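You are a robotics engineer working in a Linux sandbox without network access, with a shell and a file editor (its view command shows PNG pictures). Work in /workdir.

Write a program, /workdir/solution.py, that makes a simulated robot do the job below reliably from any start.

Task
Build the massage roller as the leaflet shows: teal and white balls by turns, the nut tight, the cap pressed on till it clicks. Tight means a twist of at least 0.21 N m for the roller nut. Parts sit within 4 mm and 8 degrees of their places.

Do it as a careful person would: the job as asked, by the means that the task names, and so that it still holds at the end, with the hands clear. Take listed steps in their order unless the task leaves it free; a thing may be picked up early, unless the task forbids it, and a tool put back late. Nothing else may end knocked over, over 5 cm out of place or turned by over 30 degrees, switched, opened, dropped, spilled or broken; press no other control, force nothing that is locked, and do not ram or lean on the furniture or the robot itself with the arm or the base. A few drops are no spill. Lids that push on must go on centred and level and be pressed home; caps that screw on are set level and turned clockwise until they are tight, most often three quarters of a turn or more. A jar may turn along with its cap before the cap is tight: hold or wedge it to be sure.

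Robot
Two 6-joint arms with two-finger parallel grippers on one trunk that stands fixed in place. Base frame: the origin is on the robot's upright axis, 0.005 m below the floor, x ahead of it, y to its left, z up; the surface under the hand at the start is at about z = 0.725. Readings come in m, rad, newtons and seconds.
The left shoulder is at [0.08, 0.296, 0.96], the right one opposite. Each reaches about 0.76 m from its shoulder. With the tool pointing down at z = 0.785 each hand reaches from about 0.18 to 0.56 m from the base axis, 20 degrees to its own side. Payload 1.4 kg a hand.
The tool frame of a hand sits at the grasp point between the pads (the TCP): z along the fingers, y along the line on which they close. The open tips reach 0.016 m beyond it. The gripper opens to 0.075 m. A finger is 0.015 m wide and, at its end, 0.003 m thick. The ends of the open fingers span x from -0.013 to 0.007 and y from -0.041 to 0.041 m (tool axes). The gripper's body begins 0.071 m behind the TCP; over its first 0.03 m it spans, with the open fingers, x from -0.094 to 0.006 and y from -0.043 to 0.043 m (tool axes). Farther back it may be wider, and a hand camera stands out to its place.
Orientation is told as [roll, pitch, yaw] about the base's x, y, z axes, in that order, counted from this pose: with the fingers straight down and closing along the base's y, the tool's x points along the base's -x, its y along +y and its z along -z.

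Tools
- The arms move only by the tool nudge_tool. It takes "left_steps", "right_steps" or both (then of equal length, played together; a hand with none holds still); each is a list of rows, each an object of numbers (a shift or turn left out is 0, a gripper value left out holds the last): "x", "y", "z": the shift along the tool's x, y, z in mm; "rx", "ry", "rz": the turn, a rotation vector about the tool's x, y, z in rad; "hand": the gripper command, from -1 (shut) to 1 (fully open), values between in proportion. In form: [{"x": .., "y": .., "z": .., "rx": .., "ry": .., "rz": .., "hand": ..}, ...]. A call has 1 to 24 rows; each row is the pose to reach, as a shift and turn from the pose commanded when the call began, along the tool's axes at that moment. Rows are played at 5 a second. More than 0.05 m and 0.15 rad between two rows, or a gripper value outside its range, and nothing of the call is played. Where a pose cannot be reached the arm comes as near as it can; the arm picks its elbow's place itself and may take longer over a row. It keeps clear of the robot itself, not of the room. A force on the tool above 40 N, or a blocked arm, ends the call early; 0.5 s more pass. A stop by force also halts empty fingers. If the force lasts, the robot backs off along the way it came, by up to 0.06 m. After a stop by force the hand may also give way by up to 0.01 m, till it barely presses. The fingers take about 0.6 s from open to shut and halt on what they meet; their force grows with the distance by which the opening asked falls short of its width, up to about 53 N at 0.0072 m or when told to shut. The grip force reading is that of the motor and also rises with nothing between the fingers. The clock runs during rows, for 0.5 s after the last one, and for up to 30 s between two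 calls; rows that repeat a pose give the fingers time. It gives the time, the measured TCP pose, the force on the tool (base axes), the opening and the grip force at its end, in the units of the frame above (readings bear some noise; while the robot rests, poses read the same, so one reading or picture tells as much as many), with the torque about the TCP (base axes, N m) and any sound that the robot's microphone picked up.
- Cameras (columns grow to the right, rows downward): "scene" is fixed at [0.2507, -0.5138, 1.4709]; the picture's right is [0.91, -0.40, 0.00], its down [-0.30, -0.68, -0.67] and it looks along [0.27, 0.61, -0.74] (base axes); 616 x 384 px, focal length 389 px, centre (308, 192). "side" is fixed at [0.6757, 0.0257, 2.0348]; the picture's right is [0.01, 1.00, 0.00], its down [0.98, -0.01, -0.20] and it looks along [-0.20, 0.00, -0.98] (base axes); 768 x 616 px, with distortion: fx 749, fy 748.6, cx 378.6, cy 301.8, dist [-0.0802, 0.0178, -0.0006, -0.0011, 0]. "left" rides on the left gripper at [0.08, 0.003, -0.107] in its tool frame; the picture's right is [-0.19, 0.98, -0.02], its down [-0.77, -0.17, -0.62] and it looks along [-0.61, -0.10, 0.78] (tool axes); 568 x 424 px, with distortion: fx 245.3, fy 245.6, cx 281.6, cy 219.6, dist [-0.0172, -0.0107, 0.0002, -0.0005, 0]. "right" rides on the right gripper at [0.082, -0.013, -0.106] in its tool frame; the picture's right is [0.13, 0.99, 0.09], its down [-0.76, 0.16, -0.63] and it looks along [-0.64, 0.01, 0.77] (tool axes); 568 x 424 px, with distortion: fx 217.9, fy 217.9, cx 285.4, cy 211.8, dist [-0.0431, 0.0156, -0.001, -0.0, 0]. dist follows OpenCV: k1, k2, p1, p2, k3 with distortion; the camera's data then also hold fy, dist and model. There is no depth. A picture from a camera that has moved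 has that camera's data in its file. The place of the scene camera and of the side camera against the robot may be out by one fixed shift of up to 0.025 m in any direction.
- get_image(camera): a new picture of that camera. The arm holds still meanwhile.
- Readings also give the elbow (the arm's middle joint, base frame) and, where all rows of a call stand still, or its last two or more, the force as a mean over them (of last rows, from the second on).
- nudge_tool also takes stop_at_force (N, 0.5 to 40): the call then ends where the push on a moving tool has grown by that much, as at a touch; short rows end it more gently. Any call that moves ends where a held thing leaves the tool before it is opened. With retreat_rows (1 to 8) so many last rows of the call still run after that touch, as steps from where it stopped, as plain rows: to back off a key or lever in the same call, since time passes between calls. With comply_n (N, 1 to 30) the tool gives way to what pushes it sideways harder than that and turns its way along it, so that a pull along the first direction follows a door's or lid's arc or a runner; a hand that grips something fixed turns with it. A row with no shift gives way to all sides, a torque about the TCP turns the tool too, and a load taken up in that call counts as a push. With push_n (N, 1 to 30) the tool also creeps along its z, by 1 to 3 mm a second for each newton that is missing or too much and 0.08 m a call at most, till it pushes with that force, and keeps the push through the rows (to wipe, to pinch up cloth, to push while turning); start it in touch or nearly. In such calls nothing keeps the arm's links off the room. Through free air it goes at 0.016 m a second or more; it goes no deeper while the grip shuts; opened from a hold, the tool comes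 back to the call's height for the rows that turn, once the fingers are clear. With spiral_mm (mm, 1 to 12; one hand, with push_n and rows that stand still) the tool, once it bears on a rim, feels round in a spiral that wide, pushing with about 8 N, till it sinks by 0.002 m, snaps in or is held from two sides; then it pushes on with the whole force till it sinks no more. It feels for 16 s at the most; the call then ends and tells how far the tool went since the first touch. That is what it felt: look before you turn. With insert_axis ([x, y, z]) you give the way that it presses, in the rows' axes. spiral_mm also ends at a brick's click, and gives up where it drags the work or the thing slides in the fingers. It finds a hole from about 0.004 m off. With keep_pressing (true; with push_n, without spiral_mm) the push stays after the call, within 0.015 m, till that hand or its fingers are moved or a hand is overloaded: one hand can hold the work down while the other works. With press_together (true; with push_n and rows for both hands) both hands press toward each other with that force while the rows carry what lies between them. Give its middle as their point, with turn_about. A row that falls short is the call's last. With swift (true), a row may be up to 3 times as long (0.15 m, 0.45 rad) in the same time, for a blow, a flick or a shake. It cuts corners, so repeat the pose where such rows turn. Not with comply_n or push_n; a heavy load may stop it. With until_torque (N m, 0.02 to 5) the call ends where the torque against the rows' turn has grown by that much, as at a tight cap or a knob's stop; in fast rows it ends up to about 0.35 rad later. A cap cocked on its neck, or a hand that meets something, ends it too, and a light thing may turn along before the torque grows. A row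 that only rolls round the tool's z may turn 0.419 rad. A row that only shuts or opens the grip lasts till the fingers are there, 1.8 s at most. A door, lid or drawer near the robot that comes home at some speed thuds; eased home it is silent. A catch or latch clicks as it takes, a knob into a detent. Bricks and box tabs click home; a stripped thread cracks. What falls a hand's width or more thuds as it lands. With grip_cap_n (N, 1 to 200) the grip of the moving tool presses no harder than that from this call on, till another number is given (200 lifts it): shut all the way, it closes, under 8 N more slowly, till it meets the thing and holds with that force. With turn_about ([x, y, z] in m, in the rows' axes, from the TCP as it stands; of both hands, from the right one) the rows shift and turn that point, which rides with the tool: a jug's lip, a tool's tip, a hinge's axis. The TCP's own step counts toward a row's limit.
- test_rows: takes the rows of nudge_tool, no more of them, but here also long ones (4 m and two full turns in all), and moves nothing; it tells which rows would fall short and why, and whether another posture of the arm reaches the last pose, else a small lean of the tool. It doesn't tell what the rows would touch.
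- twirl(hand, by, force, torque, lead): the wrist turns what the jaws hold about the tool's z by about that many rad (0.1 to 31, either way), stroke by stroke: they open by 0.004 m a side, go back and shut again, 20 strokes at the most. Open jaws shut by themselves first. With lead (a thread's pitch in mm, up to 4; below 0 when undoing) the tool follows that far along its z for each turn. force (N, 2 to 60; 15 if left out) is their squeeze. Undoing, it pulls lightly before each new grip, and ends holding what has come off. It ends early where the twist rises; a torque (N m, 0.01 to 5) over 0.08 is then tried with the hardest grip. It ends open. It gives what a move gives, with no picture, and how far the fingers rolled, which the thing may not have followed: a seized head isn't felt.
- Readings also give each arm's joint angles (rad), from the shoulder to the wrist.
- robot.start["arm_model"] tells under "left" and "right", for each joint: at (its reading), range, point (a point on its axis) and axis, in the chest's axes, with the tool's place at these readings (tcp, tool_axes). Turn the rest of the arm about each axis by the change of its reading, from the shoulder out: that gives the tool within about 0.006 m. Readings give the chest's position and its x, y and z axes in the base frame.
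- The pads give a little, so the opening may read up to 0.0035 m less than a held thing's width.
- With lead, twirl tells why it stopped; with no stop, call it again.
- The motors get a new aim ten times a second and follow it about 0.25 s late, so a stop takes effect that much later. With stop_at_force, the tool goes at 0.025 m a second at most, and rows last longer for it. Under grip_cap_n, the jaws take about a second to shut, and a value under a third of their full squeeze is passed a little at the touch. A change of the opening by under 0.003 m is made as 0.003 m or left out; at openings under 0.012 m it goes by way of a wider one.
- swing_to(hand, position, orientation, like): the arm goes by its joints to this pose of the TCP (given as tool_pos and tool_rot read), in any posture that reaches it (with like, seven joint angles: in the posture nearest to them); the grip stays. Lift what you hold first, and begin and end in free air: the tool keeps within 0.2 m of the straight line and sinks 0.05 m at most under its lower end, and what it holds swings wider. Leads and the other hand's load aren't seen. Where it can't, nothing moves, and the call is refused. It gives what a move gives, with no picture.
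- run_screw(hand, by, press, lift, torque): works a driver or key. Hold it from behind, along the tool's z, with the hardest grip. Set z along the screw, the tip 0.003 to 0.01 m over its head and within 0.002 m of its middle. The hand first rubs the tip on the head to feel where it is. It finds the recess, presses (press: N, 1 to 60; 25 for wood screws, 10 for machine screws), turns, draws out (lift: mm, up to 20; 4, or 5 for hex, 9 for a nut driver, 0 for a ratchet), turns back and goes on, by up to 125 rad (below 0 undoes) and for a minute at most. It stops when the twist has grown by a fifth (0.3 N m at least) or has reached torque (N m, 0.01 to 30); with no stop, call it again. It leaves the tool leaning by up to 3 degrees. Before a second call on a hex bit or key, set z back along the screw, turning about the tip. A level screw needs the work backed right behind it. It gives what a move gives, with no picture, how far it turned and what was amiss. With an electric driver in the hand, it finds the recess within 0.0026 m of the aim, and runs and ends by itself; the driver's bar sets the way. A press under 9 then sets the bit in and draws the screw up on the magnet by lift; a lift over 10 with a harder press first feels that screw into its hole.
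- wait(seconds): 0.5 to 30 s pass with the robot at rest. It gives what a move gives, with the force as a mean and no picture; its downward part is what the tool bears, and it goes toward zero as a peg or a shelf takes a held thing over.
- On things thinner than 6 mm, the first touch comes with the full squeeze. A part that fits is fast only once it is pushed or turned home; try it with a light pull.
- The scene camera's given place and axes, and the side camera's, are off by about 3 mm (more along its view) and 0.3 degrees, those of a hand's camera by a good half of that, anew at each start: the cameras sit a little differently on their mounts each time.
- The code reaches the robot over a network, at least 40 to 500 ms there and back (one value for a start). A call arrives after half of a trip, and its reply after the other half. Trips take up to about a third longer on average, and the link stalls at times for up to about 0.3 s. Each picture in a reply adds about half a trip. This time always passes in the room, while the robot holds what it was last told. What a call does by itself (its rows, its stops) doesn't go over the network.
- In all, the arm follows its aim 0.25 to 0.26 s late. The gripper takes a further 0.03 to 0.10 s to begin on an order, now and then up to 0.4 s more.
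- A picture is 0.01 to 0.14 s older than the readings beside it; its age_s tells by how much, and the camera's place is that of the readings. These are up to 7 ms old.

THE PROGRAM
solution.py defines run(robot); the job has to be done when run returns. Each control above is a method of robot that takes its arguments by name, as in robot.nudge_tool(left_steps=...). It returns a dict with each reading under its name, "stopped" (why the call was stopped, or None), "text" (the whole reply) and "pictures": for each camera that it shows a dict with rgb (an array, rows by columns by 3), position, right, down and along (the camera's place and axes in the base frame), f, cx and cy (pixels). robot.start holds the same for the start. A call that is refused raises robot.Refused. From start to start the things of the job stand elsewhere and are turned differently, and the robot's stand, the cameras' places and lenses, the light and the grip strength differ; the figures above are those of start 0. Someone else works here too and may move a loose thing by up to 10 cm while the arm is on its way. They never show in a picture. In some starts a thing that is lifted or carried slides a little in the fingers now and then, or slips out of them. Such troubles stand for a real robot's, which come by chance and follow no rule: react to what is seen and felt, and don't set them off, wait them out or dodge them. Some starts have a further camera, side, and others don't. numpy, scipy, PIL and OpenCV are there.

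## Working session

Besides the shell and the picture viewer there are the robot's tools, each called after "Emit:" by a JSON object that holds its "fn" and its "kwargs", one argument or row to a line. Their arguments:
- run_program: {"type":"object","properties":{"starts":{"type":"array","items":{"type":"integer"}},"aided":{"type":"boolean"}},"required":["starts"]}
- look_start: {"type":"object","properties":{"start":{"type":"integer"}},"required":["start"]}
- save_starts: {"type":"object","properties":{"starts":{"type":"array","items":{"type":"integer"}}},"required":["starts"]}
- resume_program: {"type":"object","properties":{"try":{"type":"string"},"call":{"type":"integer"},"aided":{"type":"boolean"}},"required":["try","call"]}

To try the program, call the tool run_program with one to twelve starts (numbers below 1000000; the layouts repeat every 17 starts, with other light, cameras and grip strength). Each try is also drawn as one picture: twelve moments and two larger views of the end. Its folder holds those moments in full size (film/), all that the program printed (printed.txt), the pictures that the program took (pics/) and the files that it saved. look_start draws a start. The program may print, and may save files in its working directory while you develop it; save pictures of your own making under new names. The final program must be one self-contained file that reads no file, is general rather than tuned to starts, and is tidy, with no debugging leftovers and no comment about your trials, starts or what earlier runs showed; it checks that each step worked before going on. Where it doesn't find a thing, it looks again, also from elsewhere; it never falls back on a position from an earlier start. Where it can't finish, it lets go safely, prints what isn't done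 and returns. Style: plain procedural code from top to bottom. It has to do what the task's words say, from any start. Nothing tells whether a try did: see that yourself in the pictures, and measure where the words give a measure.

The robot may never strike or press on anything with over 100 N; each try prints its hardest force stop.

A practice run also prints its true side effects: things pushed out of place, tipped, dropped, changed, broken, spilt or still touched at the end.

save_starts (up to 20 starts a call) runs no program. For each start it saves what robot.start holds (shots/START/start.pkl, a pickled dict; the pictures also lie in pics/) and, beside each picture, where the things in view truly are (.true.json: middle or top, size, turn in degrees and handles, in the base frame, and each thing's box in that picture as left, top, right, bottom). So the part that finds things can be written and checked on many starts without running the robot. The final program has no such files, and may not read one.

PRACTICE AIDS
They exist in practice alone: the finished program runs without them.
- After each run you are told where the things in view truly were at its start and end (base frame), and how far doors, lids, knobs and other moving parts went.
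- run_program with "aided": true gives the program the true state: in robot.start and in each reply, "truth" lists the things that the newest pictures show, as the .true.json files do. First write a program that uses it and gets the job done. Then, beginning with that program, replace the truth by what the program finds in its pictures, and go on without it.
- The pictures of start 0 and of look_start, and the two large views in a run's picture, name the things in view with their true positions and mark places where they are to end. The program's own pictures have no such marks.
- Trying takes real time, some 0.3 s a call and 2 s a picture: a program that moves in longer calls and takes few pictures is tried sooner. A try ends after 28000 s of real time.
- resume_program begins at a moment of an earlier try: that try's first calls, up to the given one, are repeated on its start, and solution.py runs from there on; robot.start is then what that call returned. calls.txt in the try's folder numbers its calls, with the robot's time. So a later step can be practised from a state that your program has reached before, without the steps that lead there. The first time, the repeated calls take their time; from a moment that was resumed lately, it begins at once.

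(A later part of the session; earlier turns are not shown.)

```bash
cd /workdir && cat src/00_head.py src/40_arms.py src/45_look.py src/47_space.py src/50_motion.py
```

```text
"""Builds the massage roller: four rods, three layers of balls, top disc, washer, nut and cap.

Lengths are in mm and angles in rad. Places are told in the frame of the kit's board: the origin
lies on the board's top under the centre post, x points away from the robot, y to its left, z up.
The cameras are located against the board in every picture; that also calibrates the arms, whose
own readings are some degrees out. One hand fits a part while the other watches from the side.
"""
import itertools

import cv2
import numpy as np
from scipy.spatial import ConvexHull
from scipy.spatial.distance import cdist
from scipy.spatial.transform import Rotation

# ---------------------------------------------------------------- the kit's dimensions

UP = np.array([0.0, 0.0, 1.0])
BOARD_LEVEL = 733.0                 # rough height in the base frame; the cameras find the true one
BOARD = (-165.0, 145.0, 250.0)      # near edge, far edge, half width
MAT = (-235.0, 155.0, 310.0)
MAT_Z, TABLE_Z = -6.8, -8.0
PEGS = np.array([(x, y, 5.8) for y in (-225, -165, -105, 105, 165, 225) for x in (-110, -48, 14.7)
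                 if y < 0 or x < 0])
SOCKETS = np.array([(100.0, y, 23.2) for y in (90, 135, 180, 225)])
FOOT_HALF, FOOT_TOP = 54.2, 10.1    # the square foot of the roller's base
DRUM_RADIUS, DRUM_TOP = 39.3, 28.2  # the round part with the rods' holes
SHOULDER_Z, POST_TOP = 110.4, 166.3
HOLES = 20.7 * np.array([(1, -1, 0), (1, 1, 0), (-1, -1, 0), (-1, 1, 0)])

# Each shape is made of solids round its z axis (radius, from z, to z) and has further rims (x, y, z, radius).
# A cone is told as steps, which hide what lies behind them but show no edges.
BALL = {"solids": [(14.9, -13.9, 13.4)], "rims": [(0, 0, -13.9, 4.5), (0, 0, 13.4, 4.5)], "sphere": True}
SHAPES = {
    "base": {"solids": [(DRUM_RADIUS, FOOT_TOP, DRUM_TOP), (6.1, DRUM_TOP, SHOULDER_Z), (3.8, SHOULDER_Z, POST_TOP)],
             "rims": [(x, y, DRUM_TOP, 4.4) for x, y, _ in HOLES], "foot": True},
    "rod": {"solids": [(3.9, -53.0, 53.0)], "rims": []},
    "teal ball": BALL,
    "white ball": BALL,
    "disc": {"solids": [(39.3, -14.5, -6.2), (11.8, -6.2, 6.2)],
             "rims": [(x, y, -6.2, 5.6) for x, y, _ in HOLES] + [(0, 0, 6.2, 4.7)]},
    "washer": {"solids": [(10.6, -3.9, 3.9)], "rims": [(0, 0, -3.9, 4.4), (0, 0, 3.9, 4.4)]},
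    "nut": {"solids": [(9.0, -10.7, -4.5), (14.7, -4.5, 4.5)], "rims": [(0, 0, -10.7, 4.1), (0, 0, 4.5, 4.1)]},
    "cap": {"solids": [(8.3, -8.0, 5.1)], "rims": [(0, 0, -8.0, 4.2), (0, 0, 8.3, 4.9)],
            "cone": [(7.4, 5.1, 6.0), (6.1, 5.1, 7.2), (4.9, 5.1, 8.3)]},
}
# How many there are of each part, and its colour against the board's, with the leeway:
# the logarithms of its brightness, of red over green and of green over blue.
KIT = {
    "disc": (1, (0.6, 0, 0), (0.7, 0.25, 0.25)),
    "teal ball": (6, (0, -1.0, 0.1), (0.7, 0.6, 0.35)),
    "white ball": (6, (0.8, 0, 0.05), (0.55, 0.25, 0.25)),
    "cap": (1, (0, 0.68, 0.85), (0.9, 0.36, 0.7)),
    "washer": (1, (0.2, 0.2, 0.7), (0.9, 0.18, 0.45)),
    "nut": (1, (-0.5, 0, 0), (0.8, 0.25, 0.25)),
    "rod": (4, (0, 0.05, 0.1), (0.9, 0.3, 0.4)),
}
WEIGHTS = {"rod": 0.5, "disc": 1.2}     # N; the other parts are light

# The leaflet's steps. A seat tells the kind of part, its place on the base and the height at which it enters.
STEPS = {"the rods": [{"kind": "rod", "place": hole + 66 * UP, "mouth": DRUM_TOP} for hole in HOLES]}
STEPS.update({f"layer {layer} of the balls": [
    {"kind": "teal ball" if (x * y < 0) == (layer != 2) else "white ball",
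     "place": np.array([x, y, 14.8 + 27.3 * layer]), "mouth": 119.0} for x, y, _ in HOLES] for layer in (1, 2, 3)})
STEPS.update({"the " + kind: [{"kind": kind, "place": height * UP, "mouth": POST_TOP}]
              for kind, height in (("disc", 125.0), ("washer", 135.0), ("nut", 156.8), ("cap", 165.3))})
NUT_DOWN, THREAD_PITCH = 149.7, 1.25    # the nut's height once it is screwed down


# ---------------------------------------------------------------- where the hands truly are

# How far each of an arm's errors may go: its base and its camera (shift, turn), then for each
# joint the offset, the sag per N m and the play.
ERROR_SPREAD = np.r_[np.repeat([15, 0.01, 0.1], [3, 2, 1]), np.repeat([0.7, 0.002], 3),
                     np.repeat([0.05, 0.005, 0.002], 6)]
READING_SPREAD = np.repeat([0.1, 8e-4, 8e-4], [3, 3, 6])


def make_arm(robot, hand):
    start, side = robot.start, 1 if hand == "left" else -1
    model = start["arm_model"][hand]
    picture = start["pictures"].get(hand) or robot.get_image(camera=hand)["pictures"][hand]
    arm = {"robot": robot, "hand": hand, "side": side, "range": np.array(model["range"])[JOINTS].T,
           "shoulder": 1000 * np.array(start["chest position"]) + (60, 300 * side, 0),
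           "axes": np.eye(3)[[2, 1, 1, 1, 0, 2]] * (-side, 1, -side),
           "mount": inverse(read_pose(start, hand)) @ make_view(picture)["read"],
           "base": pose(np.eye(3), -BOARD_LEVEL * UP),
           "errors": np.zeros(30), "sightings": [], "offset": np.zeros(6),
           "aim": np.array(model["at"])[JOINTS], "held": None, "press": 0.0,
           "drag": vec((0, 2, 5, 0, 0, 0), (0, -2, -5, 0, 0, 0)) / 1000}
    take_reading(arm, start)
    return arm


def take_reading(arm, reply):
    hand = arm["hand"]
    q = np.array(reply[hand + "_joint angles"])[JOINTS]
    T, axes, points = chain(arm, q)
    miss = np.r_[difference(T, read_pose(reply, hand)), np.zeros(6)]
    J = np.vstack([jacobian(axes, points, T[:3, 3]), np.eye(6)])
    arm["q"] = q + np.linalg.lstsq(J / READING_SPREAD[:, None], miss / READING_SPREAD, rcond=None)[0]
    arm["gap"], arm["reply"] = 1000 * reply[hand + "_finger_gap"], reply


def joint_loads(arm, q, strain):
    return np.array([np.ones(6), weight_torques(arm, q), np.tanh(strain / 0.003)])


def true_chain(arm, q, loads=None):
    """Tool pose, joint axes and joint points that truly go with these readings (board frame)."""
    loads = joint_loads(arm, q, np.zeros(6)) if loads is None else loads
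    base = changed(arm["base"], arm["errors"][:6])
    T, axes, points = chain(arm, q + (arm["errors"][12:].reshape(3, 6) * loads).sum(0))
    return base @ T, axes @ base[:3, :3].T, apply(base, points)


def tool_at(arm, q):
    return changed(true_chain(arm, q)[0], arm["offset"])


def tool_now(arm):
    return tool_at(arm, arm["q"])


def held_parts(cell):
    return [{"kind": arm["held"]["kind"], "T": tool_now(arm) @ arm["held"]["grip"]}
            for arm in cell["arms"] if arm["held"]]


def camera_mount(arm):
    return changed(arm["mount"], arm["errors"][6:12])


def calibrate(arm, view):
    """Adds a located picture to the arm's sightings and fits the arm's errors to them all."""
    q = arm["q"]
    spread = 4 * np.linalg.inv(view["certainty"]) + np.diag(np.repeat([0.4, 0.0012], 3) ** 2)
    others = [s for s in arm["sightings"] if norm(s[0] - q) > 0.12]
    latest = (q, joint_loads(arm, q, q - arm["aim"]), view["T"], np.linalg.inv(spread))
    arm["sightings"] = others[:8] + others[8:][-30:] + [latest]
    for _ in range(3 if len(others) < 6 else 1):
        H, g = np.diag(ERROR_SPREAD ** -2.0), -arm["errors"] / ERROR_SPREAD ** 2
        for q, loads, seen, weight in arm["sightings"]:
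            tool, axes, points = true_chain(arm, q, loads)
            camera = tool @ camera_mount(arm)
            by_base = np.eye(6)
            by_base[:3, 3:] = np.cross(np.eye(3), camera[:3, 3] - arm["base"][:3, 3]).T
            by_joint = jacobian(axes, points, camera[:3, 3])
            J = np.hstack([by_base, np.kron(np.eye(2), tool[:3, :3])] + [by_joint * load for load in loads])
            H, g = H + J.T @ weight @ J, g + J.T @ weight @ difference(camera, seen)
        arm["errors"] = arm["errors"] + np.linalg.solve(H, g)


def reach(arm, goal, spare=0.06):
    """The joint readings at which the tool truly has the goal pose; None if it is out of reach."""
    true = joints_for(arm, inverse(changed(arm["base"], arm["errors"][:6])) @ changed(goal, -arm["offset"]), spare)
    if true is None:
        return None
    q = true - arm["errors"][12:18]
    q = q - arm["errors"][18:24] * weight_torques(arm, q)
    return q if ((q > arm["range"][0] + spare) & (q < arm["range"][1] - spare)).all() else None


# ---------------------------------------------------------------- looking

def mask_arms(cell, view, T):
    """Marks the pixels that the arms cover for a camera at T."""
    cube = vec(*itertools.product((-1, 1), repeat=3))
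    view["free"][:] = 1
    for arm in cell["arms"]:
        tool, points = tool_now(arm), true_chain(arm, arm["q"])[2]
        own = view["camera"] == arm["hand"]
        tool = T @ inverse(camera_mount(arm)) if own else tool
        bodies = [apply(tool, corners) for corners in hand_corners(arm["gap"])]
        if not own:
            bodies.append(apply(tool @ arm["mount"], 18 * cube - 10 * UP))
            bodies += [np.vstack([a + 32 * cube, b + 32 * cube]) for a, b in zip(points[1:], points[2:])]
        for body in bodies:
            body = np.linspace(body[:, None], body, 4).reshape(-1, 3)
            body = body[unit(apply(inverse(T), body))[:, 2] > 0.3]
            if len(body) > 2:
                cv2.fillConvexPoly(view["free"], cv2.convexHull(np.int32(project(view, body, T).round())), 0)
    view["free"] = cv2.erode(view["free"], np.ones((5, 5)))


def take_picture(cell, camera):
    return dict(make_view(cell["robot"].get_image(camera=camera)["pictures"][camera]), camera=camera)


def locate(view, guess, new):
    """The view with the pose at which the board shows its camera; the guess is rough while the arm is new."""
    spots = bright_spots(view)
    if new:
        return best_of([track_board(view, spots, guess, (8, 8, 5, 3, 2))] + search_board(view, spots))
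    near = track_board(view, spots, guess, (4, 3, 2), 0.2)
    starts = [*circle(0, guess[:3, 2], 3, 4), *circle(0, guess[:3, 2], 10, 10)] if near["score"] < 130 else []
    return best_of([near] + [track_board(view, spots, guess, (8, 8, 5, 3, 2), 0.2, start) for start in starts])


def look(cell, arm):
    """A picture from a hand's camera with its true pose, which corrects where the hand is taken to be."""
    view, new = take_picture(cell, arm["hand"]), len(arm["sightings"]) < 5
    guess = tool_now(arm) @ camera_mount(arm)
    mask_arms(cell, view, guess)
    view = locate(view, guess, new)
    if view["score"] > (130 if new else 50):
        if not arm["sightings"]:
            board = view["read"] @ inverse(view["T"])
            arm["base"] = inverse(pose(rot(rotvec(board[:3, :3]) * UP), board[:3, 3]))
        calibrate(arm, view)
        arm["offset"] = np.zeros(6)
    elif new:
        return None
    guess, certainty = tool_now(arm) @ camera_mount(arm), view["certainty"] / 4 * (view["score"] > 30)
    trust = np.diag(np.repeat([1.2, 0.003], 3) ** -2.0)
    view["T"] = changed(guess, np.linalg.solve(certainty + trust, certainty @ difference(guess, view["T"])))
    arm["offset"] = difference(true_chain(arm, arm["q"])[0], view["T"] @ inverse(camera_mount(arm)))
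    return view


def look_from_above(cell):
    """A picture from the scene camera with its true pose; None if too little of the board shows."""
    view = take_picture(cell, "scene")
    guesses = [cell["scene"]] if "scene" in cell else [
        changed(arm["base"], arm["errors"][:6]) @ view["read"] for arm in cell["arms"]]
    mask_arms(cell, view, guesses[0])
    spots = bright_spots(view)
    view = best_of([track_board(view, spots, guess, (12, 12, 8, 8, 5, 3, 2)[-3 * len(guesses) - 1:]) for guess in guesses])
    if view["score"] < 250:
        return None
    cell["scene"] = view["T"]
    mask_arms(cell, view, view["T"])
    return view


# ---------------------------------------------------------------- keeping clear

FIXTURES = np.vstack([np.c_[PEGS - 3 * UP, np.full(len(PEGS), 4.5)], np.c_[SOCKETS - 7 * UP, np.full(4, 9.5)],
                      [(x, y, FOOT_TOP - 5, 5.5) for x in range(-50, 51, 10) for y in range(-50, 51, 10)
                       if np.hypot(x, y) > DRUM_RADIUS]])
BODY_EDGE = (150, 945)      # x and z of the upper front edge of the robot's body, in the base frame
# Spheres round a hand, in tool axes: good enough for the other arm to keep away from.
HAND_BEADS = vec(*[(x, side * y, z, radius) for side in (-1, 1) for x, y, z, radius in (
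    (0, 12, 0, 18), (0, 36, 0, 18), (-14, 30, -32, 32), (-18, 30, -72, 38), (-68, 22, -86, 36), (-44, 0, -125, 44))])


def link_beads(arm, q):
    """Spheres round an arm's links, its camera and the camera's stalk."""
    T, _, points = true_chain(arm, q)
    joints = np.c_[points[1:], (55, 52, 45, 44, 44)]
    stalk = np.linspace((*apply(T @ arm["mount"], -12 * UP), 21), (*apply(T, -100 * UP), 12), 6)
    return np.vstack([np.linspace(a, b, count) for a, b, count in zip(joints, joints[1:], (5, 8, 3, 2))] + [stalk])


def arm_beads(arm, q):
    return np.vstack([link_beads(arm, q), np.c_[apply(true_chain(arm, q)[0], HAND_BEADS[:, :3]), HAND_BEADS[:, 3]]])


def everything_but(cell, part):
    return [other for other in cell["fitted"] + cell["loose"] if other is not part]


def obstacles(cell, arm, without=None):
    """Spheres round everything that this arm has to keep off; the other arm gets a wide berth."""
    other = arm["other"]
    return np.vstack([FIXTURES, arm_beads(other, other["q"]) + (0, 0, 0, 30)]
                     + [beads_at(part["kind"], part["T"]) for part in everything_but(cell, without)])


def hand_spacing(T, gap, spheres):
    """The least gap between a hand at T and these spheres."""
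    p = apply(inverse(T), spheres[:, :3])
    near = norm(p - (-35, 0, -65)) < spheres[:, 3] + 135
    p, radii = p[near], spheres[near, 3]
    mirrored = np.c_[p[:, 0], np.abs(p[:, 1]) - gap / 2, p[:, 2]]
    return min(((points @ planes[:, :3].T + planes[:, 3]).max(1) - radii).min(initial=40)
               for points, bodies in ((mirrored, FINGER), (p, PALM)) for _, planes in bodies)


def elbow_room(points, radii):
    """How far spheres stay from the leaflet behind the board and, if they can, from the mat's sides."""
    x, y, z = points.T
    beside = np.max([MAT[2] + 25 - np.abs(y), z - 80, -50 - x], 0) - radii
    return np.minimum(BOARD[1] + 15 + z / 4 - x - radii, beside.clip(2)).min()


def body_room(arm, q):
    """How far the hand and its camera stay from the robot's body, beyond the berth that the robot keeps."""
    T = forward(arm, q)
    points = apply(T, np.vstack([arm["mount"][:3, 3], HAND_BEADS[:, :3]]))
    return (norm((points[:, ::2] - BODY_EDGE).clip(0)) - np.r_[25, HAND_BEADS[:, 3]] - 28).min()


def clearance(arm, q, gap, spheres, held=None):
    """How far an arm, and what it carries, stays from everything; the fingertips may near the ground."""
    T, bodies = true_chain(arm, q)[0], link_beads(arm, q)
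    if held:
        bodies = np.vstack([bodies, beads_at(held["kind"], T @ held["grip"])])
    corners = np.vstack(hand_corners(gap))
    off_ground = np.vstack([bodies, np.pad(apply(T, corners[corners[:, 2] < -20]), ((0, 0), (0, 1)), constant_values=4)])
    return min(hand_spacing(T, gap, spheres), spacing(bodies, spheres), body_room(arm, q),
               (off_ground[:, 2] - off_ground[:, 3] - ground_level(off_ground)).min(),
               elbow_room(bodies[:, :3], bodies[:, 3]), elbow_room(apply(T, corners), 0))


# ---------------------------------------------------------------- moving

def hold_here(arm):
    """Makes the place where the arm has come to rest its aim."""
    hand, reply = arm["hand"], arm["reply"]
    arm["aim"], arm["press"] = arm["q"], 0.0
    T = forward(arm, arm["aim"])
    try:
        take_reading(arm, arm["robot"].swing_to(
            hand=hand, position=(T[:3, 3] / 1000).tolist(), like=list(reply[hand + "_joint angles"]),
            orientation=Rotation.from_matrix(T[:3, :3] @ FINGERS_DOWN).as_euler("xyz").tolist()))
    except arm["robot"].Refused:
        pass


def send(arm, targets, gap=None, **options):
    """Plays joint aims as rows; False if the call was stopped or fell short."""
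    aims = []
    for before, q in zip([arm["aim"]] + targets, targets):
        change = difference(forward(arm, before), forward(arm, q))
        aims += list(np.linspace(before, q, int(max(norm(change[:3]) / 46, norm(change[3:]) / 0.14)) + 2)[1:])
    for first in range(0, len(aims), 24):
        batch, origin = aims[first:first + 24], inverse(forward(arm, arm["aim"]))
        changes = [difference(np.eye(4), origin @ forward(arm, q)).tolist() for q in batch]
        rows = [dict(zip(("x", "y", "z", "rx", "ry", "rz"), change)) for change in changes]
        if gap is not None:
            rows[0]["hand"] = float(gap) / 37.5 - 1
        reply = arm["robot"].nudge_tool(**{arm["hand"] + "_steps": rows}, **options)
        take_reading(arm, reply)
        arm["aim"] = batch[-1]
        if reply["stopped"] or "out of reach" in reply["text"]:
            take_reading(arm["other"], reply)
            hold_here(arm)
            hold_here(arm["other"])
            return False
    return True


def lead(arm, q, way):
    """How far each joint's aim has to run ahead to move it that way, against friction, load and press."""
    T, axes, points = chain(arm, q)
    weight = WEIGHTS.get(arm["held"]["kind"], 0.15) if arm["held"] else 0
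    spot = apply(T, arm["held"]["grip"][:3, 3] if arm["held"] else FINGERTIPS)
    load = (weight - arm["press"]) * jacobian(axes, points, spot)[2]
    friction = FRICTION[0] + FRICTION[1] * np.abs(weight_torques(arm, q) - load / 1000)
    return way * (friction + np.where(way < 0, *arm["drag"])) + load / STIFFNESS


def follow(arm, path, rest=3, gap=None, free=True, **options):
    """Runs the joints along a path. From a path through free air, it learns their friction."""
    ways = np.clip(np.diff([arm["q"]] + path, axis=0) * len(path) / 0.001, -1, 1)
    aims = [q + lead(arm, q, way) for q, way in zip(path, ways)]
    lately = path[-1] - ([arm["q"]] + path)[-6:][0]
    arrived = send(arm, aims + aims[-1:] * rest, gap, **options)
    if arrived and free and rest >= 3:
        for j in np.nonzero((lately * ways[-1] > 0.02) & (np.abs(ways[-1]) == 1))[0]:
            arm["drag"][int(ways[-1, j] > 0), j] += 0.3 * np.clip((path[-1] - arm["q"])[j] * ways[-1, j], -0.008, 0.008)
    return arrived


def eased(count):
    """Shares of a way that takes count full steps, with shorter steps at both ends."""
    steps = np.r_[0.5, np.ones(max(int(count), 0)), 0.5, 0.15]
    return np.cumsum(steps) / steps.sum()


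def joint_path(arm, q0, q1):
    change = difference(forward(arm, q0), forward(arm, q1))
    count = max(norm(change[:3]) / 32, norm(change[3:]) / 0.11, np.abs(q1 - q0).max() / 0.14)
    return [q0 + share * (q1 - q0) for share in eased(count)]


def travel(cell, arm, q, gap=None):
    """Takes an arm through free air to these joint angles, bending its path round what is in the way."""
    if q is None:
        return False
    spheres, start, random = obstacles(cell, arm), arm["q"], np.random.default_rng(0)
    width = max(arm["gap"], gap or 0)
    ends = [clearance(arm, end, width, spheres, arm["held"]) for end in (start, q)]
    shares = np.linspace(0, 1, len(joint_path(arm, start, q)) + 6)[1:-1]
    needed = np.min([ends[0] - 1 + 30 * shares, ends[1] - 1 + 30 * (1 - shares)], 0).clip(None, 22)
    best = (-99, None)
    for size in np.linspace(0, 0.7, 70):
        bend = size * random.normal(size=6) * (0.5, 1, 1, 0.7, 0.3, 0)
        path = start + np.outer(shares, q - start) + np.outer(np.sin(np.pi * shares), bend)
        if ((path > arm["range"][0]) & (path < arm["range"][1])).all():
            spare = min(clearance(arm, p, width, spheres, arm["held"]) - need for p, need in zip(path, needed))
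            best = max(best, (spare - 5 * size, bend), key=lambda option: option[0])
            if spare >= 0:
                break
    if best[0] < -14:
        return False
    middle, arm["offset"] = (start + q) / 2 + best[1], np.zeros(6)
    shares = eased(2 * max(len(joint_path(arm, middle, end)) - 2.5 for end in (start, q)))
    return follow(arm, list(start + np.outer(shares, q - start) + np.outer(np.sin(np.pi * shares), best[1])), 4, gap)


def slide(arm, goal, step=12, **options):
    """Moves the tool to the goal on a straight line, by so many mm a row."""
    start = tool_now(arm)
    change = difference(start, goal)
    path = [reach(arm, changed(start, share * change), 0.01)
            for share in eased(max(norm(change[:3]), 150 * norm(change[3:])) / step)]
    return all(q is not None for q in path) and follow(arm, path, **options)


def nudge_joints(arm, change, rest=3, **options):
    """Turns some joints by a little and lets the others rest in their friction."""
    way = np.sign(change)
    at_ease = arm["q"] + lead(arm, arm["q"], 0 * way)
    needed, strain = arm["q"] + lead(arm, arm["q"], way) - at_ease, arm["aim"] - at_ease
    aim = at_ease + np.where(strain * way > 0.8 * needed * way, strain, needed) * np.abs(way)
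    return send(arm, [aim + share * change for share in [0.5] + [1] * (rest + 1)], **options)


def spot_slopes(arm, spot):
    """Where a spot that rides with the tool is, and how each joint shifts it."""
    place, (_, axes, points) = apply(tool_now(arm), spot), true_chain(arm, arm["q"])
    return place, jacobian(axes, points, place)[:3]


def trim(arm, spot, target, tolerance, on_arc=False):
    """Brings a spot that rides with the tool over the target, by the wrist, which moves most finely.

    With on_arc it ends where lowering the shoulder alone will take it to the target.
    """
    for _ in range(5):
        place, J = spot_slopes(arm, spot)
        down = J[:, 1] / J[2, 1] if on_arc else UP
        level = (np.eye(3) - np.outer(down, UP))[:2]
        miss, wrist = level @ (target - place), level @ J[:, 3:5]
        note('  trim', miss, (arm['aim'] - arm['q']) * 1e3)
        if norm(miss) < tolerance:
            return True
        change = np.linalg.lstsq(wrist, miss, rcond=0.1)[0]
        change *= np.abs(change) * norm(wrist.T) > 0.5 * tolerance
        if not nudge_joints(arm, np.r_[0, 0, 0, change.clip(-0.04, 0.04), 0]):
            break
    return False


def set_gap(arm, gap):
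    """Opens or shuts the fingers with the arm at ease."""
    return nudge_joints(arm, np.zeros(6), 1, gap=gap)


def lift(arm, by):
    """Raises the tool by so much, or as far as it goes."""
    for height in np.linspace(by, 5, 10):
        goal = shifted(tool_now(arm), height * UP)
        if reach(arm, goal, 0.015) is not None:
            return slide(arm, goal)
    return False


def push_of(arm):
    """Roughly how hard the shoulder presses the tool down, beyond its friction, in N."""
    strain = arm["aim"] - arm["q"] - lead(arm, arm["q"], np.ones(6))
    return strain[1] * STIFFNESS[1] / -spot_slopes(arm, 0 * UP)[1][2, 1]


def sink(arm, spot, level, force):
    """Lowers a spot to this level by the shoulder, the other joints giving way; False if it bears on something."""
    for _ in range(20):
        place, J = spot_slopes(arm, spot)
        note('  sink', place, round(push_of(arm), 1), ((arm['aim'] - arm['q']) * 1e3).round())
        if place[2] < level + 0.7:
            return True
        step = np.clip(place[2] - level, 2.5, 5)
        if push_of(arm) > force or not nudge_joints(arm, vec(0, -step / J[2, 1], 0, 0, 0, 0), 1):
            break
    return False


def feel_round(arm, spot, smallest, largest):
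    """Circles a spot that bears on a rim ever more widely, by the wrist, so that it can drop in."""
    angles = np.arange(1, 17) * np.pi / 4
    sways = np.linspace(smallest, largest, 16)[:, None] * np.c_[np.cos(angles), np.sin(angles)]
    turns = np.pad(sways @ np.linalg.pinv(spot_slopes(arm, spot)[1][:2, 3:5], 0.2).T, ((0, 0), (3, 1)))
    ways = np.sign(np.diff(turns, axis=0, prepend=0))
    return send(arm, list(arm["aim"] + turns + ways * FRICTION[0]) + [arm["aim"]] * 2)


def press(arm, force):
    """Makes the arm bear straight down with this force from now on, by what it holds or by its fingertips."""
    before = lead(arm, arm["q"], np.zeros(6))
    rows, arm["press"] = int(abs(force - arm["press"]) / 3) + 2, force
    aim = arm["aim"] + lead(arm, arm["q"], np.zeros(6)) - before
    return send(arm, list(np.linspace(arm["aim"], aim, rows)[1:]) + [aim])
```

```bash
cd /workdir && cat src/60_survey.py src/65_plan.py; cat solution.py; cat dev/full_harness.py; cat build.sh
```

```text
# ---------------------------------------------------------------- the survey

# Poses of the left hand, mirrored for the right: x and y in the base frame, height, yaw, pitch.
HOME = (280, 400, 200, -0.5, 0.0)
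FIRST_LOOKS = [(370, 200, 240, -0.4, 0.0), (340, 140, 250, 0.0, 0.0), (400, 260, 240, -0.7, 0.1)]
SURVEY = [(400, 270, 200, -0.9, 0.1), (450, 170, 210, 0.0, 0.2), (350, 130, 190, 0.6, 0.0),
          (270, 60, 190, -0.2, 0.0), (280, 290, 160, 0.0, 0.0), (380, 330, 150, -0.6, 0.45)]


def posture(arm, place):
    x, y, height, yaw, pitch = place
    goal = arm["base"] @ pose(tilted(arm["side"] * yaw, pitch), (x, arm["side"] * y, 0))
    goal[2, 3] = height
    return reach(arm, goal, 0.04)


def visit(arm, place):
    """Takes an empty hand that is above all parts to one of these poses."""
    q = posture(arm, place)
    return q is not None and follow(arm, joint_path(arm, arm["q"], q), 4, 1)


def find_board(cell):
    for arm in sorted(cell["arms"], key=lambda arm: abs(tool_now(arm)[1, 3])):
        visit(arm, FIRST_LOOKS[0])
    for arm in cell["arms"]:
        for place in FIRST_LOOKS:
            visit(arm, place)
            if look(cell, arm):
                break
    return all(arm["sightings"] for arm in cell["arms"])


def park(cell):
    """Takes both hands out to their own sides, the one farther from the roller first."""
    for arm in sorted(cell["arms"], key=lambda arm: -norm(tool_now(arm)[:2, 3])):
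        q = posture(arm, HOME)
        if q is not None and norm(q - arm["q"]) > 0.1 and travel(cell, arm, q):
            hold_here(arm)


def survey(cell):
    """Looks the board over, each time from other places, and notes where the base and the loose parts are."""
    views, random = [], np.random.default_rng(cell["surveys"])
    for arm in cell["arms"]:
        park(cell)
        for place in SURVEY:
            q = posture(arm, place + min(cell["surveys"], 1) * random.uniform(-1, 1, 5) * (35, 35, 10, 0.3, 0.1))
            if q is not None and clearance(arm, q, 1, obstacles(cell, arm)) > 1 and travel(cell, arm, q, 1):
                views.append(look(cell, arm))
    park(cell)
    cell["surveys"] += 1
    views = [view for view in views + [look_from_above(cell)] if view]
    if views:
        layers = {z: edge_map(views, z) for z in MAP_LEVELS}
        found = find_base(cell, views, likely_poses(layers, "base")[:6])
        cell["loose"] = find_parts(views, layers, cell["fitted"]) if found else []
    note('SURVEY', len(views), len(cell['loose']), [(p['kind'][:2], *p['T'][:3, 3].round().astype(int).tolist(), round(p['T'][2, 2], 1), round(p['support'], 2)) for p in cell['loose']])
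    return views


# ---------------------------------------------------------------- choosing a hand and a grip

# Where along its axis a part is gripped, how wide it is there, and the hand's best pitch against it.
GRIPS = {"rod": (43, 8, 1.05), "teal ball": (0, 30.4, 0.45), "white ball": (0, 30.4, 0.45), "disc": (0, 23.6, 0.4),
         "washer": (0, 21.2, 0.3), "nut": (0, 29.5, 0.4), "cap": (0, 17, 0.4)}
SPARE_GAP = 15          # by how much the fingers open wider than what they go round
HEADINGS = np.arange(-np.pi, np.pi, np.pi / 20)


def bottom(kind):
    return SHAPES[kind]["solids"][0][1]


def grip_pose(part, R):
    """The tool pose with axes R that has the part as deep in the fingers as the ground allows."""
    height, width, _ = GRIPS[part["kind"]]
    spot = apply(part["T"], height * UP)
    tips = vec(*itertools.product((-3, 7), np.array((-0.5, 0.5)) * (width + SPARE_GAP + 6), [15.5]))
    floor = spot[2] - 6.2 if part["kind"] == "disc" else TABLE_Z
    for depth in np.arange(3, 16.1, 0.5):
        T = pose(R, spot - R @ (depth / 4 - 1.5, 0, depth))
        ends = apply(T, tips)
        if (ends[:, 2] > np.maximum(ground_level(ends), floor) + (16 - depth) / 4).all():
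            return T
    return None


def unease(arm, q, room):
    """What speaks against a posture: little room round it, a stretched elbow, joints near their ends."""
    spare = np.minimum(q - arm["range"][0], arm["range"][1] - q)
    return (7 / (room + 1)) ** 2 + ((0.12 / spare) ** 2).sum() + (q[4] - np.pi / 2) ** 2 + 8 * max(q[2] - 2.2, 0) ** 2


def misgivings(cell, tool):
    """What speaks against a tool pose for being like those with which a mishap began."""
    changes = [difference(failed, tool) for failed in cell["failed"]]
    return sum(1 + 4 * np.exp(-(norm(change[3:]) / 0.4) ** 2) for change in changes if norm(change[:3]) < 25)


def ways_to_take(cell, arm, part, pitches):
    """The ways in which a hand can take a loose part, by its pitch against the part's axis."""
    spheres, width = obstacles(cell, arm, part), GRIPS[part["kind"]][1]
    ends = [part["T"]]
    if part["kind"] not in ("disc", "nut", "cap") and part["T"][2, 2] < 0.7:
        ends.append(part["T"] @ pose(FINGERS_DOWN, 0))
    ways = []
    for T, pitch, yaw in itertools.product(ends, pitches, HEADINGS):
        R = T[:3, :3] @ tilted(yaw, pitch)
        if R[2, 2] > -0.15 or reach(arm, pose(R, apply(T, GRIPS[part["kind"]][0] * UP)), 0.01) is None:
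            continue
        tool = grip_pose(dict(part, T=T), R)
        q = None if tool is None else reach(arm, tool)
        if q is None or reach(arm, shifted(tool, 50 * UP)) is None:
            continue
        room = min(clearance(arm, q, width + SPARE_GAP, spheres), hand_spacing(tool, width, spheres) + 2)
        if room > 0.5:
            grip = inverse(tool) @ T
            depth = apply(grip, GRIPS[part["kind"]][0] * UP)[2]
            ways.append({"arm": arm, "part": part, "pitch": pitch, "yaw": yaw, "tool": tool, "grip": grip,
                         "cost": unease(arm, q, room) + depth / 8 + misgivings(cell, tool)})
    return ways


def ways_to_fit(cell, arm, seat, pitch, spheres):
    """The headings at which a hand of this pitch can fit a part, and how low it can follow it."""
    _, width, best_pitch = GRIPS[seat["kind"]]
    resting = {"kind": seat["kind"], "T": resting_pose(seat["kind"], np.eye(3))}
    gripping = grip_pose(resting, tilted(0, pitch))
    entry = seat["mouth"] - bottom(seat["kind"]) - seat["place"][2]
    ways = []
    for yaw in [] if gripping is None else HEADINGS:
        tool = cell["fitted"][0]["T"] @ pose(rot(yaw * UP), seat["place"]) @ inverse(resting["T"]) @ gripping
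        q = reach(arm, shifted(tool, (entry + 25) * UP))
        if q is None:
            continue
        options = []
        for drop in np.arange(0, entry - 9, 6) if "ball" in seat["kind"] else [5]:
            low = reach(arm, shifted(tool, drop * UP))
            if low is not None and hand_spacing(shifted(tool, drop * UP), width, spheres) > 1:
                room = clearance(arm, low, width + 5, spheres)
                options += [(unease(arm, q, room / 1.5) + drop / 40, drop)] * int(room > 1.5)
        if options:
            cost, drop = min(options)
            ways.append({"seat": seat, "heading": yaw, "drop": drop, "cost": cost + 6 * (pitch - best_pitch) ** 2})
    return ways


def plan(cell, seats):
    """The best way to take a loose part straight to one of these seats, or None."""
    plans = []
    for arm in cell["arms"]:
        arm["offset"], spheres, fits = np.zeros(6), obstacles(cell, arm), {}
        for part in cell["loose"]:
            fitting = [k for k, seat in enumerate(seats) if seat["kind"] == part["kind"]]
            steepest = 1.0 if part["T"][2, 2] > 0.95 and part["kind"] != "rod" else 1.5
            for take in ways_to_take(cell, arm, part, np.arange(0.15, steepest, 0.15)) if fitting else []:
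                for k in fitting:
                    if (k, take["pitch"]) not in fits:
                        fits[k, take["pitch"]] = ways_to_fit(cell, arm, seats[k], take["pitch"], spheres)
                    plans += [{**take, **fit, "cost": take["cost"] + fit["cost"]} for fit in fits[k, take["pitch"]]
                              if part["kind"] != "disc" or abs(wrap(fit["heading"] - take["yaw"], np.pi / 2)) < 0.01]
    return min(plans, key=lambda way: way["cost"], default=None)


def way_to_set_down(arm, kind, grip, spheres, random):
    """A free spot, picked at random, where a part in this grip can be set down upright or on its side."""
    spot, pitch = random.uniform((-145, -225, 0), (40, 225, 0)), np.arctan2(-grip[0, 2], -grip[2, 2])
    upright = kind != "rod" and abs(pitch) < 1.1
    heading = np.arctan2(*(spot - apply(arm["base"], arm["shoulder"]))[1::-1]) + random.normal()
    R = tilted(heading, pitch if upright else pitch - np.sign(pitch) * np.pi / 2)
    T = shifted(resting_pose(kind, R @ grip[:3, :3]), spot)
    tool = T @ inverse(grip)
    q = reach(arm, tool)
    if q is None or reach(arm, shifted(tool, 40 * UP)) is None or spacing(beads_at(kind, T), spheres) < 9:
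        return None
    room = clearance(arm, q, GRIPS[kind][1] + SPARE_GAP, spheres)
    if room < 1.5 or apply(tool, FINGER[0][0])[:, 2].min() < -3:
        return None
    return {"rest": T, "cost": unease(arm, q, room) + 3 * (not upright)}


def plan_relay(cell, seats):
    """A way to set a part down elsewhere, or turned over, so that it can be taken to its seat from there."""
    random, plans, tried = np.random.default_rng(cell["surveys"]), [], 0
    takes = [take for arm in cell["arms"] for part in cell["loose"] if any(s["kind"] == part["kind"] for s in seats)
             for take in ways_to_take(cell, arm, part, np.arange(-3.0, 3.2, 0.15))]
    for take in random.choice(takes, 3000) if takes else []:
        arm, part = take["arm"], take["part"]
        put = way_to_set_down(arm, part["kind"], take["grip"], obstacles(cell, arm, part), random)
        if put:
            onward = plan(dict(cell, fitted=everything_but(cell, part), loose=[dict(part, T=put["rest"])]), seats)
            plans += [{**take, **put, "cost": take["cost"] + put["cost"] + onward["cost"]}] if onward else []
            tried += 1
        if len(plans) == 25 or tried == 120:
            break
    return min(plans, key=lambda way: way["cost"], default=None)


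def plan_strokes(cell, nut):
    """The hand, its pitch and the headings between which it can turn the nut farthest in one stroke."""
    options = []
    for arm, pitch in itertools.product(cell["arms"], (0.3, 0.45, 0.6, 0.75, 0.9, 1.05)):
        spheres, costs = obstacles(cell, arm, nut), []
        for heading in HEADINGS:
            tool = grip_pose(nut, tilted(heading, pitch))
            q = reach(arm, tool)
            free = q is not None and reach(arm, shifted(tool, 15 * UP)) is not None
            room = clearance(arm, q, GRIPS["nut"][1] + SPARE_GAP, spheres) if free else 0
            costs.append(unease(arm, q, room + 5) if room > 1.5 else np.inf)
        for first, count in itertools.product(range(len(HEADINGS) - 15), (5, 10, 15)):
            cost = max(costs[first:first + count + 1]) + 45 / count + 2 * pitch
            options.append((cost, {"arm": arm, "pitch": pitch, "from": HEADINGS[first + count], "to": HEADINGS[first]}))
    cost, strokes = min(options, key=lambda option: option[0])
    return strokes if cost < np.inf else None


def watch_posture(cell, arm, target, sweep=()):
    """Joint angles from which this arm sees the target from another side than the working hand does.

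    It keeps clear of the other arm as that rises, sinks and goes through the postures in sweep.
    """
    worker = arm["other"]
    spheres = np.vstack([obstacles(cell, arm)] + [arm_beads(worker, worker["q"]) + (0, 0, z, 30) for z in (-60, 30)]
                        + [arm_beads(worker, q) + (0, 0, -30, 40) for q in sweep])
    own_ray = target - (tool_now(worker) @ worker["mount"])[:3, 3]
    small = [part["T"][:3, 3] for part in held_parts(cell) if part["kind"] == "cap"]    # one finger can hide it
    ring = circle(target + 3 * UP, UP, 7, 8)
    options = []
    for yaw, dip, pitch, far in itertools.product(HEADINGS, (0.55, 0.75), (0.2, 0.45, 0.7), (215, 240, 265, 290, 320, 360)):
        R = tilted(yaw, pitch)
        eye = target - far * rot(yaw * UP) @ (np.cos(dip), 0, -np.sin(dip))
        square = abs(np.sin(yaw - np.arctan2(own_ray[1], own_ray[0])))
        q = reach(arm, pose(R, eye - R @ arm["mount"][:3, 3])) if square > 0.5 and 0.9 < dip + pitch < 1.3 else None
        room = -1 if q is None else clearance(arm, q, 75, spheres)
        if room > 14:
            hidden = np.any([hides(SHAPES[part["kind"]], part["T"], ring, eye, 1) for part in cell["fitted"]], 0).mean()
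            for spot in [spot for centre in small for spot in circle(centre, unit(eye - target), 7, 6)]:
                ray = np.c_[np.linspace(spot, spot + 40 * unit(eye - target), 20), np.ones(20)]
                hidden += 0.5 * (hand_spacing(tool_now(worker), worker["gap"], ray) < 0)
            options.append((unease(arm, q, room - 10) + (far / 150 / square) ** 2 + 12 * hidden, q))
    return min(options, key=lambda option: option[0], default=(0, None))[1]
import sys,os,resource;sys.path.insert(0,'/workdir/dev')
import harness,sol
from sol import *
def v0(arm,level,sways=((1.2,3),(3,5))):
    for k,sway in enumerate(sways):
        if sink(arm, lower_end(arm), level, 2.3):return k
        feel_round(arm, lower_end(arm), *sway)
    return 2 if sink(arm, lower_end(arm), level, 4) else 9
def v2(arm,level):return v0(arm,level,((2,6),(6,10)))
def v1(arm,level):
    if sink(arm, lower_end(arm), level, 1.2):return 0
    res=9
    arm['press']=2.0;nudge_joints(arm,vec(0,1e-5,0,0,0,0),0)
    for k,sway in enumerate(((1.5,4.5),(4.5,8))):
        feel_round(arm, lower_end(arm), *sway)
        if sink(arm, lower_end(arm), level, 0.3):res=k+1;break
    arm['press']=0.;return res
def trials(cell,way):
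    arm,seat=way['arm'],way['seat'];kind=seat['kind']
    watcher, entry = arm["other"], seat["mouth"] - bottom(seat["kind"]) - seat["place"][2]
    travel(cell, arm, reach(arm, tool_for(arm, over_seat(cell, way, entry + 25)), 0.01))
    travel(cell, watcher, watch_posture(cell, watcher, over_seat(cell, way, seat["mouth"] - seat["place"][2])[:3, 3]), 75)
    views=sol.look_with_both(cell);see_held(cell,arm,views);find_base(cell,views)
    for k in range(6):
      for f in(v0,v1,v2):
        off=rot((way['heading']+k*np.pi/3)*UP)@vec({'cap':2.3,'rod':3.3}.get(kind,3),0,0)
        slide(arm, shifted(tool_for(arm, over_seat(cell, way, entry + 7)),off), 5)
        views=sol.look_with_both(cell);mouth=see_mouth(cell,views,seat)
        trim(arm,lower_end(arm),mouth+off,.6,True)
        r=f(arm,mouth[2]-6.5)
        sol.note('TRIAL',kind.split()[-1],k,f.__name__,r,(spot_slopes(arm,lower_end(arm))[0]-mouth)@rot(way['heading']*UP))
        lift(arm, seat["mouth"] + 22 - spot_slopes(arm, lower_end(arm))[0][2])
    return real(cell,way)
real=sol.enter
def run(robot):
    R=harness.attach(sol,robot)
    S=dict(STEPS);STEPS.clear();STEPS['c']=S['the cap'];STEPS['r']=S['the rods'][3:];STEPS['b']=S['layer 1 of the balls'][3:]
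    STEPS['c']=STEPS.pop('c')
    sol.enter=trials;sol.run(R)
import sys,os,resource;sys.path.insert(0,'/workdir/dev')
import harness,sol
def run(robot):
    sol.run(harness.attach(sol,robot))
#!/bin/bash
cd /workdir; cat src/*.py > dev/sol.py
```

```bash
cd /workdir && grep -n "TRIAL cap 0 v2" runs/024_start4/dev.txt; awk '/TRIAL cap 0 v2/{f=1} f' runs/024_start4/dev.txt | grep -v "  trim" | head -70 | cut -c1-220; ls runs/024_start4 | head -30; ls /workdir /workdir/tries 2>/dev/null | head -40
```

```text
686:[755 1544] TRIAL cap 0 v2 2 [ 0.04 -1.75 -9.46]
[755 1544] TRIAL cap 0 v2 2 [ 0.04 -1.75 -9.46]
[759 1549]   base 0.38701335094280054 [-0.74  1.35] 39
[761 1555]   sink [ -4.58   2.79 156.32] -3.5 [  0.  -2.  -1.  -0. -15.   3.]
[761 1555] TRIAL cap 1 v0 0 [ -0.32   2.16 -10.59]
[765 1560]   base 0.181930476930708 [-0.77  2.49] 18
[770 1572]   sink [ -5.1    6.88 158.05] -3.3 [  -6.   -1.   -5. -129.   57.  -13.]
[770 1572] TRIAL cap 1 v1 0 [-1.91  5.94 -8.08]
[774 1578]   base 0.16008184723477498 [-2.72  4.45] 35
[779 1590]   sink [ -8.36   8.75 157.89] -3.3 [  -9.   -1.   -3. -119.   80.  -17.]
[779 1590] TRIAL cap 1 v2 0 [-2.37 11.55 -8.31]
[783 1595]   base 0.16291025238531318 [-0.86 -0.11] -29
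[788 1607]   sink [-10.31   8.55 157.91] -3.4 [ -11.   -2.   -3. -125.   80.  -19.]
[788 1607] TRIAL cap 2 v0 0 [-4.91 12.45 -8.4 ]
[792 1612]   base 0.16578800771332416 [-5.96  1.15] 8
[797 1624]   sink [ -7.82   9.05 159.23] -3.3 [  -9.   -2.   -6. -121.   83.  -14.]
[797 1624] TRIAL cap 2 v1 0 [-2.44 10.17 -7.04]
[801 1630]   base 0.1646263245462777 [-5.82 -0.24] -13
[806 1641]   sink [ -7.88   8.58 161.52] -3.3 [  -8.   -1.   -4. -141.   76.  -18.]
[807 1643]   sink [-10.49   9.5  159.18] 0.5 [-2. 22. -2. -9.  4. -5.]
[807 1643] TRIAL cap 2 v2 0 [-4.19 10.73 -7.21]
[811 1649]   base 0.15536497530893606 [-2.02 -0.05] 9
[816 1660]   sink [-10.26   5.28 159.08] -3.3 [  -8.   -1.   -1. -111.   82.  -19.]
[816 1660] TRIAL cap 3 v0 0 [-5.97  8.67 -7.25]
[820 1666]   base 0.18203446399044101 [-5.04  5.13] 79
[825 1678]   sink [ -6.9    6.13 160.58] -3.1 [  -8.   -0.   -6. -119.   73.  -12.]
[826 1680]   sink [ -8.6    7.89 158.84] 0.6 [-3. 22. -3. -1.  4. -2.]
[826 1680] TRIAL cap 3 v1 0 [-4.    8.92 -7.42]
[830 1685]   base 0.21556430574632654 [-8.4   2.32] 75
[835 1697]   sink [ -4.31   4.54 162.21] -3.2 [  -8.   -1.   -7. -106.   72.  -13.]
[836 1699]   sink [ -6.36   5.98 160.8 ] 0.7 [-3. 23. -2. -6.  3. -2.]
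[837 1700]   sink [ -7.15   6.5  160.04] 1.4 [-1. 27. -2. -3.  0. -2.]
[837 1700] TRIAL cap 3 v2 0 [-2.75  7.57 -6.33]
[841 1706]   base 0.13921500087093724 [-0.9   5.31] 9
[846 1718]   sink [ -1.09   0.5  166.66] -3.1 [  -1.   -0.   -5. -137.   38.   -3.]
[847 1720]   sink [ -3.52   1.56 164.3 ] 1.2 [-1. 26. -2. -8.  7. -1.]
[848 1722]   sink [ -4.07   2.11 163.77] 2.6 [-1. 34. -1. -3.  2. -1.]
[849 1726]   sink [ -4.93   2.1  163.47] 2.7 [-0. 35. -1. -6.  5. -4.]
[850 1731]   sink [ -6.04   1.78 162.9 ] 2.7 [  0.  35.   0. -13.   6.  -3.]
[851 1732]   sink [ -6.63   2.11 162.53] 3.6 [-1. 41. -1. -3.  1. -0.]
[852 1734]   sink [ -7.26   1.99 161.97] 4.5 [ 0. 46. -1. -4.  2.  0.]
[852 1734] TRIAL cap 4 v0 9 [-6.09  2.15 -4.41]
[856 1740]   base 0.14201215337469603 [-0.04  4.05] 8
[861 1752]   sink [  1.86  -3.03 165.45] -3.5 [   3.   -3.   -5. -135.  -41.    2.]
[862 1753]   sink [  1.03  -4.39 163.3 ] 1.2 [ 2. 26. -2. -6.  0.  1.]
[864 1759]   sink [ -2.43  -4.84 161.81] -0.3 [ 1. 27. 10. 12.  7. -7.]
[865 1761]   sink [ -3.17  -4.6  161.34] 0.5 [-0. 32.  9. 26.  3. -0.]
[866 1766]   sink [ -6.15  -6.85 160.33] 1.0 [ 2. 35.  9.  7.  4. -3.]
[866 1766] TRIAL cap 4 v1 2 [-8.85 -7.23 -6.04]
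[870 1772]   base 0.1327906398998891 [-0.05 -3.16] 59
[875 1784]   sink [  0.04  -8.11 164.21] -3.4 [  9.  -2.  -2.  -9. -58.   5.]
[876 1785]   sink [ -0.23  -9.7  162.4 ] 1.1 [ 3. 25. -2. -4.  0.  0.]
[877 1787]   sink [ -0.2  -10.18 162.23] 2.0 [ 1. 31. -1. -3.  0.  1.]
[878 1789]   sink [ -0.06 -11.   161.7 ] 2.7 [ 2. 35. -1. -3.  1. -1.]
[879 1793]   sink [ -0.32 -11.43 161.52] 2.7 [ 2. 35. -1. -5.  0.  2.]
[880 1798]   sink [ -0.66 -11.63 161.58] 2.8 [ -0.  35.   1. -10.  -6.   5.]
[881 1799]   sink [ -0.55 -11.99 161.41] 3.6 [ 1. 40. -1. -2. -0.  0.]
[882 1801]   sink [ -0.86 -11.94 161.09] 4.4 [-0. 45. -1. -3. -0. -0.]
[882 1801] TRIAL cap 4 v2 9 [ -5.66 -11.2   -5.13]
[886 1807]   base 0.11702688067084963 [-2.24 -0.86] 57
[891 1819]   sink [  6.25  -5.47 166.88] -3.3 [   9.   -2.  -10. -126.  -69.   16.]
[892 1821]   sink [  5.28  -7.38 164.65] 1.3 [ 2. 27. -2. -8.  0.  7.]
[893 1822]   sink [  5.52  -8.03 164.12] 2.8 [ 1. 36. -1. -2. -1.  1.]
[894 1827]   sink [  4.93  -7.57 163.92] 2.7 [ 0. 36. -1. -4.  1.  4.]
[895 1832]   sink [  4.87  -7.83 163.87] 2.7 [ 1. 35. -0. -5.  4.  4.]
[896 1833]   sink [  5.03  -8.57 163.52] 3.9 [ 2. 43. -1. -3.  1.  0.]
[897 1835]   sink [  4.99  -8.36 163.21] 5.1 [-1. 50. -2. -1. -2.  0.]
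[897 1835] TRIAL cap 5 v0 9 [  0.21 -10.13  -3.13]
[901 1841]   base 0.1647504118424757 [-4.19 -3.19] 95
[906 1852]   sink [  6.44 -12.61 163.29] -3.2 [   9.   -1.   -4. -109.  -81.   17.]
[907 1854]   sink [  5.69 -14.57 161.09] 0.8 [ 2. 24. -2. -7. -0. 10.]
calls.txt
dev.txt
film
film.png
log.pkl
pics
printed.txt
solution.py
/workdir:
build.sh
crop.py
dev
mont.py
old
pics
runs
shots
solution.py
src
start0
v
```

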